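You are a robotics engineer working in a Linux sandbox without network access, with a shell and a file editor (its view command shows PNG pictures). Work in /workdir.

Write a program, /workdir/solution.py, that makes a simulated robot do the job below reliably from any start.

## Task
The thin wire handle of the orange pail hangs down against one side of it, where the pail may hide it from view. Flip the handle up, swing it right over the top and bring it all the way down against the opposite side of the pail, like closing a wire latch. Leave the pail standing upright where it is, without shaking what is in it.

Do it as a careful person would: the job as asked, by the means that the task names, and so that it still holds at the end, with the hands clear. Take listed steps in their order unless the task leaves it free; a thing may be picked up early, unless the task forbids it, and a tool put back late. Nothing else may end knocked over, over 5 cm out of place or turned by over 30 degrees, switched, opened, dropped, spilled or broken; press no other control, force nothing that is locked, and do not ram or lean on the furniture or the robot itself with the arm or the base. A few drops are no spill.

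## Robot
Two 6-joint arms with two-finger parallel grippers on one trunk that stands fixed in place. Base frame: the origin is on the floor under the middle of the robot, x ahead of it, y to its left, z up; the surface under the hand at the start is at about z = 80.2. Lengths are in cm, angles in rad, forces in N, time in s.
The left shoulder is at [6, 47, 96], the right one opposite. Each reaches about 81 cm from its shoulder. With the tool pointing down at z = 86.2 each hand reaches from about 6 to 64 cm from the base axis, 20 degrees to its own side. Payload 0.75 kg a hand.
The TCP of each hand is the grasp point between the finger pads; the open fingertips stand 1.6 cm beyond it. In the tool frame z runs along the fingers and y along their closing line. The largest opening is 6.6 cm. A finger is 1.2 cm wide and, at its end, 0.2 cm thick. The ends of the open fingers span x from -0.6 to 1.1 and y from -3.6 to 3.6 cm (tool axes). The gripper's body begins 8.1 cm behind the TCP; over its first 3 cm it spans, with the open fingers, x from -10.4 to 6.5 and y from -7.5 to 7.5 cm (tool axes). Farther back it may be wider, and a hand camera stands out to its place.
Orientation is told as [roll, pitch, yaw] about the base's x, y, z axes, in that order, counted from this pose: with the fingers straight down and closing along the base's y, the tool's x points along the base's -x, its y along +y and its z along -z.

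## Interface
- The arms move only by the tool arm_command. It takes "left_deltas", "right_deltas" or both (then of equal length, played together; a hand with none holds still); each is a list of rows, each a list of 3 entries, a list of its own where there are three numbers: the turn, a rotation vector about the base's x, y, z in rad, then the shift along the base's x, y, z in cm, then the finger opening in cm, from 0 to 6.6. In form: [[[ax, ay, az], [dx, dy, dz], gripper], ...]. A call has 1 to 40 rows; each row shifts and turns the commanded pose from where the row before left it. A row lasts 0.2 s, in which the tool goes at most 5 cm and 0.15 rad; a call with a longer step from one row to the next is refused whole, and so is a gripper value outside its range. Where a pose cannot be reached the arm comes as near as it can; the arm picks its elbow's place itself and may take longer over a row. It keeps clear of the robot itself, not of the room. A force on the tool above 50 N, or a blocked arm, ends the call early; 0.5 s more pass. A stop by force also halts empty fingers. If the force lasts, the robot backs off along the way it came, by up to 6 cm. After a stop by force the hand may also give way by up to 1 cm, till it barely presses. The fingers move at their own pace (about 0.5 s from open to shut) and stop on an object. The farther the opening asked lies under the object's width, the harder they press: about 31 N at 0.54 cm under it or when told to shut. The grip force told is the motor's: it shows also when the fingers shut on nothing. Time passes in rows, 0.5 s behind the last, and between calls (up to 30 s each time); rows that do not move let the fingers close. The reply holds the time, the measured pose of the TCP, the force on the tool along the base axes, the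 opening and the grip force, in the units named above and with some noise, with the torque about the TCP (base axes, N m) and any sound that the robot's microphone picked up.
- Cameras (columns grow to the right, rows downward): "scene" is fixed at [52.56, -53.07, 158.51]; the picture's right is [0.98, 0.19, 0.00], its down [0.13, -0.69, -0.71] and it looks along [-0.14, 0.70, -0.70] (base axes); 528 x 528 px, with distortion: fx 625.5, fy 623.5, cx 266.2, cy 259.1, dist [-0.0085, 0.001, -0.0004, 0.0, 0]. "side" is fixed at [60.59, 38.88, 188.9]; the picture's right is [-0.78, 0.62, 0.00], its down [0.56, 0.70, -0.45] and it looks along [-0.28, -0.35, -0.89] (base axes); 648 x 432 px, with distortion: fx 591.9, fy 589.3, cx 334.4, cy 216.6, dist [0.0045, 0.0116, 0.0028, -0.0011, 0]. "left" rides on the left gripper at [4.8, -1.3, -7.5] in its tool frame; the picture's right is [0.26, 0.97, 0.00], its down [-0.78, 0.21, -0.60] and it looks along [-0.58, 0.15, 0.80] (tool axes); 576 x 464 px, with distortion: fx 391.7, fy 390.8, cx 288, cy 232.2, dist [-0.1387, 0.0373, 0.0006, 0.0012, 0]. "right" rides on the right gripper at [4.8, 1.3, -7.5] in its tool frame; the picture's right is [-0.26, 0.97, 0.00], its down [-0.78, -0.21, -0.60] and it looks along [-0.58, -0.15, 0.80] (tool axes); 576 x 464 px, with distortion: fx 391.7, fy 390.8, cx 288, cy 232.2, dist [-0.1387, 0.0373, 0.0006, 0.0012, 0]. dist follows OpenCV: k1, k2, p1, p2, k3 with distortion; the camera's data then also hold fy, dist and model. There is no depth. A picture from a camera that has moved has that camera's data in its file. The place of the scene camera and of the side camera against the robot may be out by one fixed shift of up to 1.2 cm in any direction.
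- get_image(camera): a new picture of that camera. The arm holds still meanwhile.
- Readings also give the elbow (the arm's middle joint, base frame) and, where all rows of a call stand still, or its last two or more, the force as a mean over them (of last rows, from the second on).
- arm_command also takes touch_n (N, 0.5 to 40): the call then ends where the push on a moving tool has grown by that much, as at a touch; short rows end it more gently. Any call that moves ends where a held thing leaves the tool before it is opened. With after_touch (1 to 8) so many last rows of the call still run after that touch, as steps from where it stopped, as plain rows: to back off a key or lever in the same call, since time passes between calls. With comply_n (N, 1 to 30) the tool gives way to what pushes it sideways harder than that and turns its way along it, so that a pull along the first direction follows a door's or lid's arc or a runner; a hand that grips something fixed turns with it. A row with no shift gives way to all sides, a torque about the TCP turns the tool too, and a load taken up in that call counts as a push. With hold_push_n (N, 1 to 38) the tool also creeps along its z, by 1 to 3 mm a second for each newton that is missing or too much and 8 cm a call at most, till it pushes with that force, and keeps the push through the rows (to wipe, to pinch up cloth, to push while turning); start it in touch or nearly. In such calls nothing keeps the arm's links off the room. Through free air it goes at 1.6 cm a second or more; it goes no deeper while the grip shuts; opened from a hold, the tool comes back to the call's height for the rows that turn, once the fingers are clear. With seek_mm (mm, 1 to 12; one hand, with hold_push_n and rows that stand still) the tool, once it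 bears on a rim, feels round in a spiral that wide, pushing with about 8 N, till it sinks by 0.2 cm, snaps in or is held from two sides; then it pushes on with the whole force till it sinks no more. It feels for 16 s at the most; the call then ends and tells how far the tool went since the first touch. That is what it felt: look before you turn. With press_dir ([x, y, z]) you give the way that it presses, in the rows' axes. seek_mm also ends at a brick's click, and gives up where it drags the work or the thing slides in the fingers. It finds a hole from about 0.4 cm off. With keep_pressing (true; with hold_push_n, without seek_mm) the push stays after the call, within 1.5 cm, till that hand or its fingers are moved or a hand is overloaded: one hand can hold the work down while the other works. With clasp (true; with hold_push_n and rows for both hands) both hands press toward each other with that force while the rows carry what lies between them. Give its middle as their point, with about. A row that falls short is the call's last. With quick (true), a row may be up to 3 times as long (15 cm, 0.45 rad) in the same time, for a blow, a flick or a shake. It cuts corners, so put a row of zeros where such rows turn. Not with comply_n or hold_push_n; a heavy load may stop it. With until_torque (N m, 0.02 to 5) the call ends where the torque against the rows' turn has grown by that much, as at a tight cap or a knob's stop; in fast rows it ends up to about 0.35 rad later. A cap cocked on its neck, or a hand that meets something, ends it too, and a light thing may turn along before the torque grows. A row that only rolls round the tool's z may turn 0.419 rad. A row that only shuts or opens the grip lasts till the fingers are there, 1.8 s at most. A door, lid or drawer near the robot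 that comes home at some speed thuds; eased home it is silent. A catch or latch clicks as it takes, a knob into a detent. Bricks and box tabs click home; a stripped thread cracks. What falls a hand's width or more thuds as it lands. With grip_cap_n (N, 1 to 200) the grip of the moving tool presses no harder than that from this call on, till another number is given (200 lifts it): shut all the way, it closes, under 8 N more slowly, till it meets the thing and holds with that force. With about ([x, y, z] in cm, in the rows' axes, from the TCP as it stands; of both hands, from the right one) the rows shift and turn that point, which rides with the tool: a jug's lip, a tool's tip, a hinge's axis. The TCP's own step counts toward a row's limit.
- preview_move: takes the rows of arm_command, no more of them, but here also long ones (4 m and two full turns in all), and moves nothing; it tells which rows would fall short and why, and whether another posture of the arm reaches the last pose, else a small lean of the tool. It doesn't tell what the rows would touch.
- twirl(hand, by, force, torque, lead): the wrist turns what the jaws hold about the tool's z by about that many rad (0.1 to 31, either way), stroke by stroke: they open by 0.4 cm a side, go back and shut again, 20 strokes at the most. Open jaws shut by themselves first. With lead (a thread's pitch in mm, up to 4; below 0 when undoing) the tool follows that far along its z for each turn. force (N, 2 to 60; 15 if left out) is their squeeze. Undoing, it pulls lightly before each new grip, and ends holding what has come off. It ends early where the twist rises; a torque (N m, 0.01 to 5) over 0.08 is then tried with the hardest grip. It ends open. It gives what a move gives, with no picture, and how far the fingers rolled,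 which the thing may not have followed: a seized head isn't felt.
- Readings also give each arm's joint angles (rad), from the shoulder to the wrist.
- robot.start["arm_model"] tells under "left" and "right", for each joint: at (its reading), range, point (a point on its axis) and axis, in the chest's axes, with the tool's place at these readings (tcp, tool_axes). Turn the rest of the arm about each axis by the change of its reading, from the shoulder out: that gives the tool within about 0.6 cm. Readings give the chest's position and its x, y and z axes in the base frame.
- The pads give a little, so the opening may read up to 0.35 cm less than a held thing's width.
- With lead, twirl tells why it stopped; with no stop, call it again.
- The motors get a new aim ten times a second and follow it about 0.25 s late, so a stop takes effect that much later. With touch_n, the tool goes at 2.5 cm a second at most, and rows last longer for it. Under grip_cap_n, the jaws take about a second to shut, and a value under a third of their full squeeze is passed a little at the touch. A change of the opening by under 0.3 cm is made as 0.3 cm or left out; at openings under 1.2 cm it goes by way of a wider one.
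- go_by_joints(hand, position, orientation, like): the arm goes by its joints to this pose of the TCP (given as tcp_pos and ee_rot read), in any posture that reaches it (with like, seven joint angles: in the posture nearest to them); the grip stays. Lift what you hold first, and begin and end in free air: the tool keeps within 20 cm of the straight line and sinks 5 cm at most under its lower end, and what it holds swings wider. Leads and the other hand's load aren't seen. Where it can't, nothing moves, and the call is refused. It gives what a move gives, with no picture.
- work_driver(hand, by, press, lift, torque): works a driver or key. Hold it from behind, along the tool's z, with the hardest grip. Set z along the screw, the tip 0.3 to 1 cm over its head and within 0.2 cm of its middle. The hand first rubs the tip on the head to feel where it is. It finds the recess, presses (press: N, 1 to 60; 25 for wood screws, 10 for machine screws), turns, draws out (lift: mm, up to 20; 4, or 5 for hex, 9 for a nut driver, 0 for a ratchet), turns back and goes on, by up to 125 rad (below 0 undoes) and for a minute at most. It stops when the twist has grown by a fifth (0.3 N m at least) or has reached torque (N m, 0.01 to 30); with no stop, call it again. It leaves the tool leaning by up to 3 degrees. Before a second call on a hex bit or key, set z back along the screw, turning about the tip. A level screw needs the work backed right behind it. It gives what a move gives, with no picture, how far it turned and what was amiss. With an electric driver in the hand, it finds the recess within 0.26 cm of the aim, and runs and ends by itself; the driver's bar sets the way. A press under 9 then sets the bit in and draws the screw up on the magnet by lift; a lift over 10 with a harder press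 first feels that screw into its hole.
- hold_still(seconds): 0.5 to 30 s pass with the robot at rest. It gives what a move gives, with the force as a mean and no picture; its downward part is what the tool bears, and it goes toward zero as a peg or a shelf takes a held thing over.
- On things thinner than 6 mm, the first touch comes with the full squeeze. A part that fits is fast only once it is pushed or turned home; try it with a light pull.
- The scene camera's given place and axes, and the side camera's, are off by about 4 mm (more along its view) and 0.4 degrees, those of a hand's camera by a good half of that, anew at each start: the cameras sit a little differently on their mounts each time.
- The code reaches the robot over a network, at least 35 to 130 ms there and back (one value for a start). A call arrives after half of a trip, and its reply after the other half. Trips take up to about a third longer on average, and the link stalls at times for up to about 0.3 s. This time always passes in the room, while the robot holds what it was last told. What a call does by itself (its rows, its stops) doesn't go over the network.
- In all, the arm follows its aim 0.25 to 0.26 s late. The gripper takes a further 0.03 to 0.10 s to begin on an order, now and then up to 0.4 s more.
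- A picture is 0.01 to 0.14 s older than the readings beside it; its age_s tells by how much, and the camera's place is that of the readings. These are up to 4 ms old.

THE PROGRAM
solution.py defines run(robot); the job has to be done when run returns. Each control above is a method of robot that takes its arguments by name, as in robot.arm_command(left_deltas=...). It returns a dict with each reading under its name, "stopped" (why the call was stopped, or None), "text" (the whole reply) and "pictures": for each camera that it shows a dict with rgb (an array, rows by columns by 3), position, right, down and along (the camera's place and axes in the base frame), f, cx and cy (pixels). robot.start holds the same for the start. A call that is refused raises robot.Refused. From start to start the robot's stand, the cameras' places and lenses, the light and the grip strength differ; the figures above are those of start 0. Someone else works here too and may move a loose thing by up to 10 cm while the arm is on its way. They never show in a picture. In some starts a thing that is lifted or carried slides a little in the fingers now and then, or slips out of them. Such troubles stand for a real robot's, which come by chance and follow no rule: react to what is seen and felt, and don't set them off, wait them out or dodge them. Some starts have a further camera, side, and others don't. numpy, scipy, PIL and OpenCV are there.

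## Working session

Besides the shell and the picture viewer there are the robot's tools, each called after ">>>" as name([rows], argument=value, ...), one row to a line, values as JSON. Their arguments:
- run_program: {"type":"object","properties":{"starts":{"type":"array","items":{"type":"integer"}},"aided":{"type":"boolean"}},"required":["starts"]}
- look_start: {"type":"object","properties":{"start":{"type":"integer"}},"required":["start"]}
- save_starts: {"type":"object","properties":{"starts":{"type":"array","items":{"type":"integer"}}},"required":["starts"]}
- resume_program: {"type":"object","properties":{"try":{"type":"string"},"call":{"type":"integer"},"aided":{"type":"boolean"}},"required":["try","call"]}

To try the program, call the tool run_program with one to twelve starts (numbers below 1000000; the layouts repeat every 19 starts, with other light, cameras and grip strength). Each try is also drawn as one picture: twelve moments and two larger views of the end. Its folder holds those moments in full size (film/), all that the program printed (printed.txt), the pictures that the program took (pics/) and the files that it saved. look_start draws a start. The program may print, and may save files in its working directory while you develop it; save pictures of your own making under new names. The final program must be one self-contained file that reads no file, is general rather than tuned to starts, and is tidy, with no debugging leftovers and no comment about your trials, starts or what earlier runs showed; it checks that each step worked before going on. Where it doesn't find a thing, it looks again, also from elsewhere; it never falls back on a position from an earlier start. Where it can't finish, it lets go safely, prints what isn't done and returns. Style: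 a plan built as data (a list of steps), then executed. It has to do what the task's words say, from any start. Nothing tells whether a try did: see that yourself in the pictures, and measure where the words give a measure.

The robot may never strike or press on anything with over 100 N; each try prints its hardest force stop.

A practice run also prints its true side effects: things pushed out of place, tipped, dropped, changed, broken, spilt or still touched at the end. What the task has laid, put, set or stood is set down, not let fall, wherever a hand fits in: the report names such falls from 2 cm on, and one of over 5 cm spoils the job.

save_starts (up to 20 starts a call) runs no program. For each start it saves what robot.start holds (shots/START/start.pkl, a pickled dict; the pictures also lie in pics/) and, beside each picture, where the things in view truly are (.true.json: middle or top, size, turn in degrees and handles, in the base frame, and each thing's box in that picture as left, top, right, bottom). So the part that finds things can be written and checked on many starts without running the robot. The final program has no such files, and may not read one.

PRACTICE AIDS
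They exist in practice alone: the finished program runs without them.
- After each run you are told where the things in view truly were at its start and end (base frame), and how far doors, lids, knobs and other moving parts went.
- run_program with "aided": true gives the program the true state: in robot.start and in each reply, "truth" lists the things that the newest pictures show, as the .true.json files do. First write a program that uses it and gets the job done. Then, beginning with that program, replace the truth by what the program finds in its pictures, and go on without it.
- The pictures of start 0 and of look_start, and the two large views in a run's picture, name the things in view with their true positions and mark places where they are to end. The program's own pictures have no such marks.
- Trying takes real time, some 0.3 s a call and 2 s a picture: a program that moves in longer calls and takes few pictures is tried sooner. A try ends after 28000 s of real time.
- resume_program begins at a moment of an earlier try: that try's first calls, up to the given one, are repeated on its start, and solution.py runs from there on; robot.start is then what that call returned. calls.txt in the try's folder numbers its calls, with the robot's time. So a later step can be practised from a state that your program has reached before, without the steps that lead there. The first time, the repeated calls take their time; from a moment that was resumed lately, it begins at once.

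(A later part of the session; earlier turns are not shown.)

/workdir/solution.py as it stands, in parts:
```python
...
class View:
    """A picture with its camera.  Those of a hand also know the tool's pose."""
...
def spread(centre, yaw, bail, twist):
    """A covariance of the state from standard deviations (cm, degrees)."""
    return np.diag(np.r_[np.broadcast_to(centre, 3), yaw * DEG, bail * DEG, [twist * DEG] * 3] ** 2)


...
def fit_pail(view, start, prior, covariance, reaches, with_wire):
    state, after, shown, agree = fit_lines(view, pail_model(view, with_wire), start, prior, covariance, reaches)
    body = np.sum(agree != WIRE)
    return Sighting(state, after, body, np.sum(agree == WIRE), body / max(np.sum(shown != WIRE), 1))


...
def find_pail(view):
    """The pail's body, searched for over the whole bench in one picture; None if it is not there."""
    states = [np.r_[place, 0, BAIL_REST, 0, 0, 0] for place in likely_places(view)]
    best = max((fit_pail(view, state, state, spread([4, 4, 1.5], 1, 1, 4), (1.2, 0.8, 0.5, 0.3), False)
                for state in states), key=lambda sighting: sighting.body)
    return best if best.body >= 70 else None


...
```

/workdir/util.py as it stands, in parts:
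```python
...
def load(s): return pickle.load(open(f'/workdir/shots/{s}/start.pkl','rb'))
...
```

View /workdir/runs/027_start300/film.png

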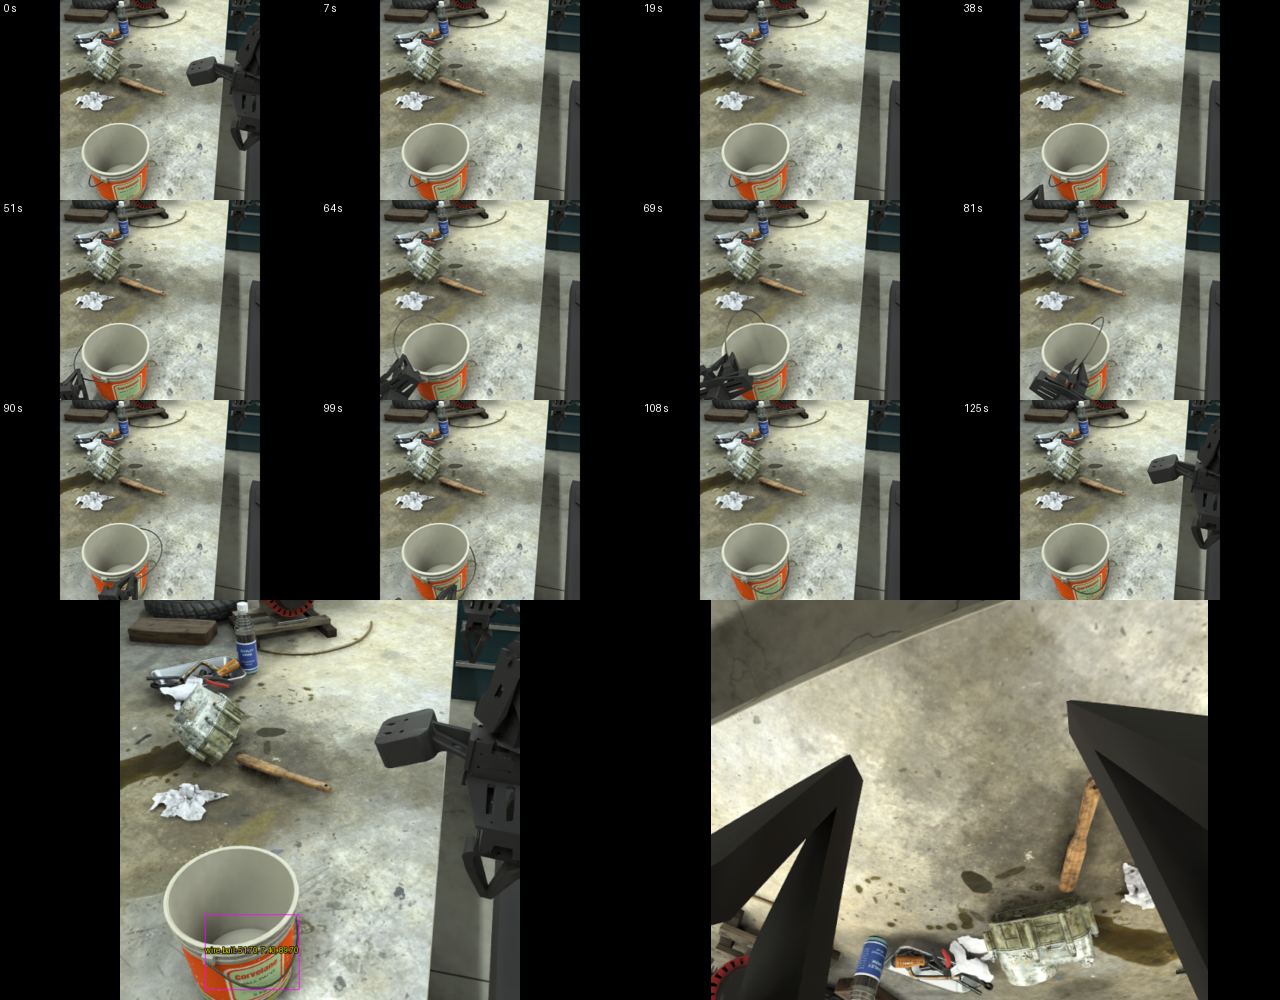

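>>> run_program(starts=[312,313,314,315,316,317,318,42424,135791,468024,803117,999331])

```text
start 312: the program ran to its end; ended at 113 s after 98 calls; force stops 0; side effects: none; picture: runs/028_start312/film.png
truly, at the start (base frame, cm): wire bail middle [56.1, -0.8, 90.5], turned to -139.0 degrees (shut 139.0, open 0.0); old toothbrush middle [50.1, 59.1, 81.0], turned -4.0 degrees
truly, at the end (base frame, cm): wire bail middle [45.4, -1.0, 90.5], turned to 139.0 degrees (shut 139.0, open 0.0); old toothbrush middle [50.1, 59.1, 81.0], turned -4.0 degrees
truly, parts that move: wire bail turns from 139 (shut) to 0 (open) degrees: -139 at the start, -139 to 139 on the way, 139 at the end
The bail lies against the opposite side of the pail.

start 313: the program ran to its end; ended at 120 s after 101 calls; force stops 0; side effects: none; picture: runs/028_start313/film.png
truly, at the start (base frame, cm): wire bail middle [62.2, -13.3, 91.2], turned to -139.0 degrees (shut 139.0, open 0.0); vice jaw middle [30.5, 71.0, 87.8], slid to 0.0 (shut 0.0, open 8.0); vice screw bar middle [23.1, 71.5, 85.4], turned to 0.0 degrees (shut 0.0, open 200.0); paint pail middle [56.9, -13.0, 90.4], turned -94.0 degrees
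truly, at the end (base frame, cm): wire bail middle [51.5, -12.6, 91.2], turned to 139.0 degrees (shut 139.0, open 0.0); vice jaw middle [30.5, 71.0, 87.8], slid to 0.0 (shut 0.0, open 8.0); vice screw bar middle [23.1, 71.5, 85.4], turned to 0.0 degrees (shut 0.0, open 200.0); paint pail middle [56.9, -13.0, 90.4], turned -94.0 degrees
truly, parts that move: wire bail turns from 139 (shut) to 0 (open) degrees: -139 at the start, -139 to 139 on the way, 139 at the end; vice jaw slides from 0 (shut) to 80 (open) mm: 0 at the start, 0 to 0 on the way, 0 at the end; vice screw bar turns from 0 (shut) to 200 (open) degrees: 0 at the start, 0 to 0 on the way, 0 at the end
The bail lies against the opposite side of the pail.

start 314: the program ran to its end; ended at 113 s after 99 calls; force stops 0; side effects: none; picture: runs/028_start314/film.png
truly, at the start (base frame, cm): wire bail middle [59.6, 8.4, 90.2], turned to -139.0 degrees (shut 139.0, open 0.0); paint pail middle [54.3, 8.1, 89.3], turned -86.0 degrees
truly, at the end (base frame, cm): wire bail middle [49.0, 7.7, 90.2], turned to 139.0 degrees (shut 139.0, open 0.0); paint pail middle [54.3, 8.1, 89.3], turned -86.0 degrees
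truly, parts that move: wire bail turns from 139 (shut) to 0 (open) degrees: -139 at the start, -139 to 139 on the way, 139 at the end
The bail lies against the opposite side of the pail.

start 315: the program ran to its end; ended at 116 s after 101 calls; force stops 0; side effects: none; picture: runs/028_start315/film.png
truly, at the start (base frame, cm): wire bail middle [63.4, -17.5, 91.2], turned to -139.0 degrees (shut 139.0, open 0.0); vice jaw middle [35.5, 68.2, 87.9], slid to 0.0 (shut 0.0, open 8.0); vice screw bar middle [28.1, 69.0, 85.5], turned to 0.0 degrees (shut 0.0, open 200.0); paint pail middle [58.1, -16.9, 90.4], turned -96.0 degrees
truly, at the end (base frame, cm): wire bail middle [52.7, -16.2, 91.2], turned to 139.0 degrees (shut 139.0, open 0.0); vice jaw middle [35.5, 68.2, 87.9], slid to 0.0 (shut 0.0, open 8.0); vice screw bar middle [28.1, 69.0, 85.5], turned to 0.0 degrees (shut 0.0, open 200.0)
truly, parts that move: wire bail turns from 139 (shut) to 0 (open) degrees: -139 at the start, -139 to 139 on the way, 139 at the end; vice jaw slides from 0 (shut) to 80 (open) mm: 0 at the start, 0 to 0 on the way, 0 at the end; vice screw bar turns from 0 (shut) to 200 (open) degrees: 0 at the start, 0 to 0 on the way, 0 at the end
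The bail lies against the opposite side of the pail.

start 316: the program ran to its end; ended at 114 s after 100 calls; force stops 0; side effects: none; picture: runs/028_start316/film.png
truly, at the start (base frame, cm): wire bail middle [60.8, -9.1, 90.4], turned to -139.0 degrees (shut 139.0, open 0.0); vice jaw middle [27.7, 74.7, 87.0], slid to 0.0 (shut 0.0, open 8.0); vice screw bar middle [20.3, 75.1, 84.6], turned to 0.0 degrees (shut 0.0, open 200.0); paint pail middle [55.5, -8.8, 89.5], turned -93.0 degrees; old toothbrush middle [58.6, 51.1, 80.9], turned -8.0 degrees
truly, at the end (base frame, cm): wire bail middle [50.2, -8.5, 90.4], turned to 139.0 degrees (shut 139.0, open 0.0); vice jaw middle [27.7, 74.7, 87.0], slid to 0.0 (shut 0.0, open 8.0); vice screw bar middle [20.3, 75.1, 84.6], turned to 0.0 degrees (shut 0.0, open 200.0); paint pail middle [55.5, -8.8, 89.5], turned -93.0 degrees; old toothbrush middle [58.6, 51.1, 80.9], turned -8.0 degrees
truly, parts that move: wire bail turns from 139 (shut) to 0 (open) degrees: -139 at the start, -139 to 139 on the way, 139 at the end; vice jaw slides from 0 (shut) to 80 (open) mm: 0 at the start, 0 to 0 on the way, 0 at the end; vice screw bar turns from 0 (shut) to 200 (open) degrees: 0 at the start, 0 to 0 on the way, 0 at the end
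The bail lies against the opposite side of the pail.

start 317: the program ran to its end; ended at 120 s after 99 calls; force stops 0; side effects: none; picture: runs/028_start317/film.png
truly, at the start (base frame, cm): wire bail middle [54.5, -1.1, 91.1], turned to -139.0 degrees (shut 139.0, open 0.0); old toothbrush middle [49.1, 58.9, 81.5], turned -5.0 degrees
truly, at the end (base frame, cm): wire bail middle [43.8, -1.1, 91.1], turned to 139.0 degrees (shut 139.0, open 0.0); old toothbrush middle [49.1, 58.9, 81.5], turned -5.0 degrees
truly, parts that move: wire bail turns from 139 (shut) to 0 (open) degrees: -139 at the start, -139 to 139 on the way, 139 at the end
The bail lies against the opposite side of the pail.

start 318: the program ran to its end; ended at 123 s after 99 calls; force stops 0; side effects: none; picture: runs/028_start318/film.png
truly, at the start (base frame, cm): wire bail middle [63.1, -14.7, 89.5], turned to -139.0 degrees (shut 139.0, open 0.0); vice jaw middle [32.9, 70.2, 86.1], slid to 0.0 (shut 0.0, open 8.0); vice screw bar middle [25.5, 70.8, 83.7], turned to 0.0 degrees (shut 0.0, open 200.0); paint pail middle [57.8, -14.3, 88.6], turned -95.0 degrees
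truly, at the end (base frame, cm): wire bail middle [52.5, -13.8, 89.5], turned to 139.0 degrees (shut 139.0, open 0.0); vice jaw middle [32.9, 70.2, 86.1], slid to 0.0 (shut 0.0, open 8.0); vice screw bar middle [25.5, 70.8, 83.7], turned to 0.0 degrees (shut 0.0, open 200.0); paint pail middle [57.8, -14.3, 88.6], turned -95.0 degrees
truly, parts that move: wire bail turns from 139 (shut) to 0 (open) degrees: -139 at the start, -139 to 139 on the way, 139 at the end; vice jaw slides from 0 (shut) to 80 (open) mm: 0 at the start, 0 to 0 on the way, 0 at the end; vice screw bar turns from 0 (shut) to 200 (open) degrees: 0 at the start, 0 to 0 on the way, 0 at the end
The bail lies against the opposite side of the pail.

start 42424: the program ran to its end; ended at 114 s after 99 calls; force stops 0; side effects: none; picture: runs/028_start42424/film.png
truly, at the start (base frame, cm): wire bail middle [63.7, -16.3, 90.1], turned to -139.0 degrees (shut 139.0, open 0.0); vice jaw middle [34.7, 69.0, 86.8], slid to 0.0 (shut 0.0, open 8.0); vice screw bar middle [27.3, 69.8, 84.4], turned to 0.0 degrees (shut 0.0, open 200.0)
truly, at the end (base frame, cm): wire bail middle [52.4, -15.5, 90.1], turned to 139.0 degrees (shut 139.0, open 0.0); vice jaw middle [34.7, 69.0, 86.8], slid to 0.0 (shut 0.0, open 8.0); vice screw bar middle [27.3, 69.8, 84.4], turned to 0.0 degrees (shut 0.0, open 200.0)
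truly, parts that move: wire bail turns from 139 (shut) to 0 (open) degrees: -139 at the start, -139 to 139 on the way, 139 at the end; vice jaw slides from 0 (shut) to 80 (open) mm: 0 at the start, 0 to 0 on the way, 0 at the end; vice screw bar turns from 0 (shut) to 200 (open) degrees: 0 at the start, 0 to 0 on the way, 0 at the end
The bail lies against the opposite side of the pail.

start 135791: the program ran to its end; ended at 113 s after 99 calls; force stops 0; side effects: none; picture: runs/028_start135791/film.png
truly, at the start (base frame, cm): wire bail middle [61.9, 7.7, 89.8], turned to -139.0 degrees (shut 139.0, open 0.0)
truly, at the end (base frame, cm): wire bail middle [51.3, 7.0, 89.8], turned to 139.0 degrees (shut 139.0, open 0.0)
truly, parts that move: wire bail turns from 139 (shut) to 0 (open) degrees: -139 at the start, -139 to 139 on the way, 139 at the end
The bail lies against the opposite side of the pail.

start 468024: the program ran to its end; ended at 122 s after 98 calls; force stops 0; side effects: none; picture: runs/028_start468024/film.png
truly, at the start (base frame, cm): wire bail middle [63.7, -16.3, 90.1], turned to -139.0 degrees (shut 139.0, open 0.0); vice jaw middle [34.8, 69.0, 86.8], slid to 0.0 (shut 0.0, open 8.0); vice screw bar middle [27.3, 69.8, 84.4], turned to 0.0 degrees (shut 0.0, open 200.0)
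truly, at the end (base frame, cm): wire bail middle [52.9, -15.0, 90.1], turned to 139.0 degrees (shut 139.0, open 0.0); vice jaw middle [34.8, 69.0, 86.8], slid to 0.0 (shut 0.0, open 8.0); vice screw bar middle [27.3, 69.8, 84.4], turned to 0.0 degrees (shut 0.0, open 200.0)
truly, parts that move: wire bail turns from 139 (shut) to 0 (open) degrees: -139 at the start, -139 to 139 on the way, 139 at the end; vice jaw slides from 0 (shut) to 80 (open) mm: 0 at the start, 0 to 0 on the way, 0 at the end; vice screw bar turns from 0 (shut) to 200 (open) degrees: 0 at the start, 0 to 0 on the way, 0 at the end
The bail lies against the opposite side of the pail.

start 803117: the program ran to its end; ended at 115 s after 100 calls; force stops 0; side effects: none; picture: runs/028_start803117/film.png
truly, at the start (base frame, cm): wire bail middle [63.5, 11.0, 90.0], turned to -139.0 degrees (shut 139.0, open 0.0)
truly, at the end (base frame, cm): wire bail middle [52.9, 11.6, 90.0], turned to 139.0 degrees (shut 139.0, open 0.0)
truly, parts that move: wire bail turns from 139 (shut) to 0 (open) degrees: -139 at the start, -139 to 139 on the way, 139 at the end
The bail lies against the opposite side of the pail.

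start 999331: the program ran to its end; ended at 120 s after 100 calls; force stops 0; side effects: none; picture: runs/028_start999331/film.png
truly, at the start (base frame, cm): wire bail middle [60.7, -7.6, 89.8], turned to -139.0 degrees (shut 139.0, open 0.0); paint pail middle [55.4, -7.4, 89.0], turned -92.0 degrees; vice jaw middle [26.3, 75.7, 86.4], slid to 0.0 (shut 0.0, open 8.0)
truly, at the end (base frame, cm): wire bail middle [49.9, -7.3, 89.8], turned to 139.0 degrees (shut 139.0, open 0.0); paint pail middle [55.3, -7.6, 89.0], turned -93.0 degrees; vice jaw middle [26.3, 75.7, 86.4], slid to 0.0 (shut 0.0, open 8.0)
truly, parts that move: wire bail turns from 139 (shut) to 0 (open) degrees: -139 at the start, -139 to 139 on the way, 139 at the end; vice jaw slides from 0 (shut) to 80 (open) mm: 0 at the start, 0 to 0 on the way, 0 at the end
The bail lies against the opposite side of the pail.
```

```bash
cd /workdir && ls runs/028_start42424/pics | head -8; ls runs/028_start42424/pics | tail -8; cat runs/028_start42424/pics/$(ls runs/028_start42424/pics | grep scene | grep json | head -1) | head -c 600; echo; grep -l -i -E "thud|click|stopped" runs/02[78]*/calls.txt; head -5 runs/028_start42424/calls.txt | cut -c1-200
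```

```text
000_left.json
000_left.png
000_right.json
000_right.png
000_scene.json
000_scene.png
000_side.json
000_side.png
099_scene.json
099_scene.png
100_side.json
100_side.png
101_right.json
101_right.png
104_right.json
104_right.png
{"position": [83.36, -38.51, 172.0], "right": [0.608, 0.7939, 0.0], "down": [0.6188, -0.4738, -0.6266], "along": [-0.4975, 0.381, -0.7793], "f": 531.4, "cx": 266.2, "cy": 259.1, "fy": 529.7, "dist": [-0.0085, 0.001, -0.0004, 0.0, 0], "model": "radial", "age_s": 0.125}
1 0.1 s get_image
2 0.4 s get_image
3 6.6 s arm_command
4 6.7 s get_image
5 7.0 s get_image
```

View /workdir/runs/028_start42424/film.png

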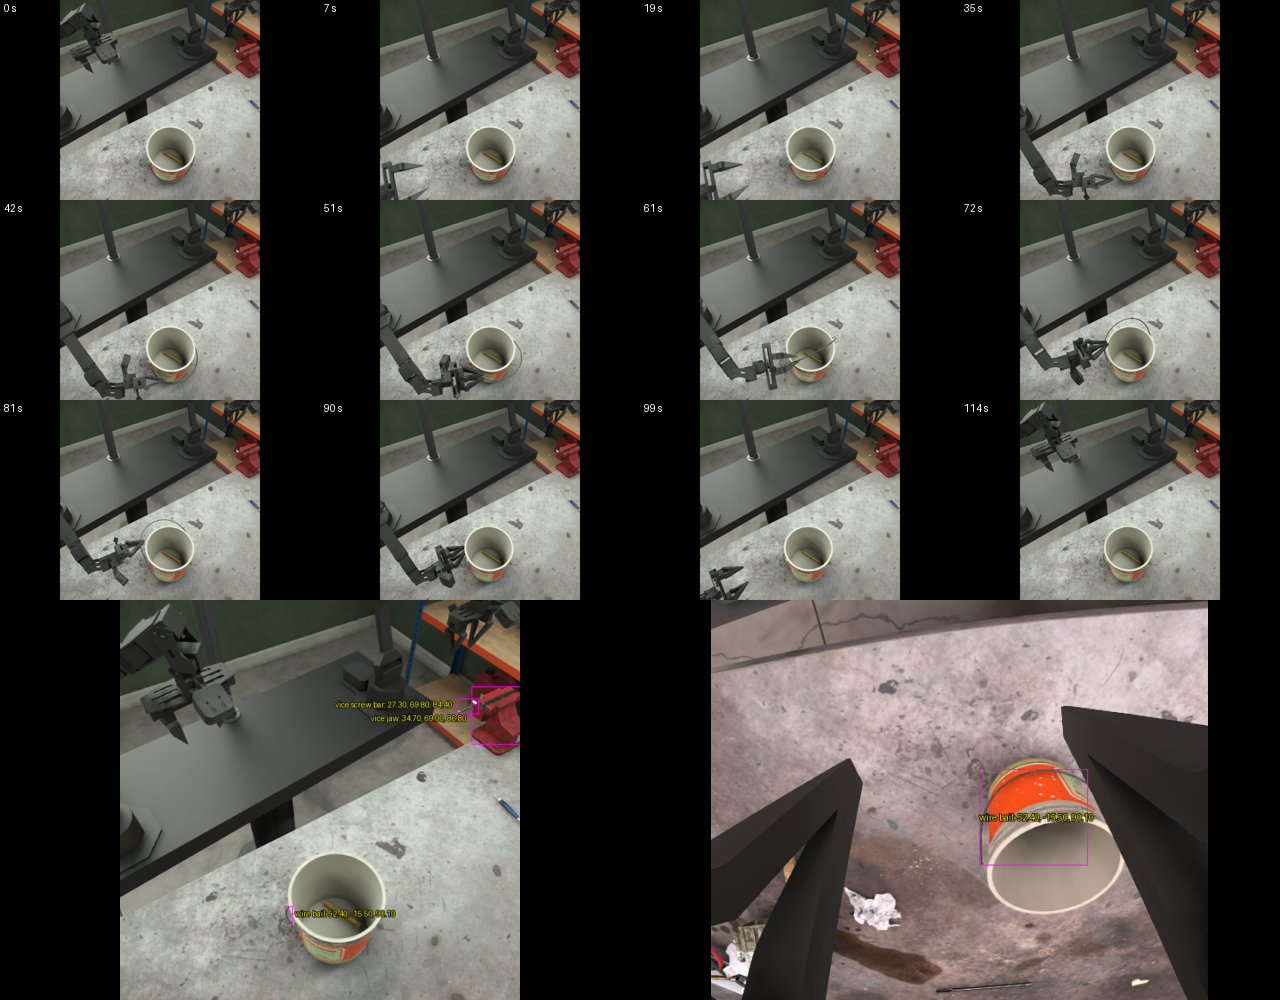

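```bash
cd /workdir && cat > slide_final.py <<'E'
import glob,json,numpy as np
from PIL import Image
import final_v3 as S
def view(p):
    d=json.load(open(p[:-4]+'.json'));d['rgb']=np.array(Image.open(p).convert('RGB'));return S.View(d)
for run in sorted(glob.glob('runs/02[78]_*')):
    out=[]
    for cam in('scene','side'):
        ps=sorted(glob.glob(f'{run}/pics/*_{cam}.png'))
        if len(ps)<2: continue
        a=S.find_pail(view(ps[0]))
        if not a: continue
        f=lambda p:S.fit_pail(view(p),a.state,a.state,S.spread([1,1,.001],1,1,1),S.WIDE_SEARCH,False)
        b,c=f(ps[0]),f(ps[-1]);out.append((cam,ps[-1].split('/')[-1][:3],int(c.body),round(float(np.linalg.norm((c.state-b.state)[:2])),2)))
    print(run,out)
E
python3 slide_final.py; cmp solution.py final_v3.py && echo same; cat runs/02[78]*/printed.txt | sort | uniq -c
```

```text
runs/027_start300 [('scene', '103', 170, 0.0), ('side', '104', 162, 0.01)]
runs/027_start301 [('scene', '097', 171, 0.01), ('side', '098', 126, 0.01)]
runs/027_start302 [('scene', '097', 110, 0.05), ('side', '098', 118, 0.05)]
runs/027_start303 [('scene', '100', 157, 0.01), ('side', '101', 124, 0.01)]
runs/027_start304 [('scene', '100', 137, 0.0), ('side', '101', 129, 0.01)]
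runs/027_start305 [('scene', '101', 189, 0.0), ('side', '102', 122, 0.0)]
runs/027_start306 [('scene', '097', 162, 0.02), ('side', '098', 120, 0.02)]
runs/027_start307 [('scene', '098', 162, 0.02), ('side', '099', 147, 0.01)]
runs/027_start308 [('scene', '097', 185, 0.0), ('side', '098', 135, 0.0)]
runs/027_start309 [('scene', '100', 166, 0.02), ('side', '101', 148, 0.01)]
runs/027_start310 [('scene', '101', 148, 0.02), ('side', '102', 135, 0.03)]
runs/027_start311 [('scene', '101', 170, 0.02), ('side', '102', 91, 0.02)]
runs/028_start135791 [('scene', '099', 153, 0.01), ('side', '100', 147, 0.01)]
runs/028_start312 [('scene', '098', 193, 0.06), ('side', '099', 120, 0.05)]
runs/028_start313 [('scene', '103', 168, 0.02), ('side', '104', 119, 0.03)]
runs/028_start314 [('scene', '098', 163, 0.0), ('side', '099', 145, 0.0)]
runs/028_start315 [('scene', '101', 120, 0.07), ('side', '102', 130, 0.06)]
runs/028_start316 [('scene', '101', 164, 0.01), ('side', '102', 106, 0.0)]
runs/028_start317 [('scene', '101', 184, 0.0), ('side', '102', 120, 0.0)]
runs/028_start318 [('scene', '101', 151, 0.0), ('side', '102', 111, 0.01)]
runs/028_start42424 [('scene', '099', 135, 0.91), ('side', '100', 131, 0.91)]
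runs/028_start468024 [('scene', '100', 120, 0.32), ('side', '101', 137, 0.32)]
runs/028_start803117 [('scene', '100', 151, 0.0), ('side', '101', 120, 0.0)]
runs/028_start999331 [('scene', '102', 177, 0.23), ('side', '103', 131, 0.22)]
same
     24 The bail lies against the opposite side of the pail.
```

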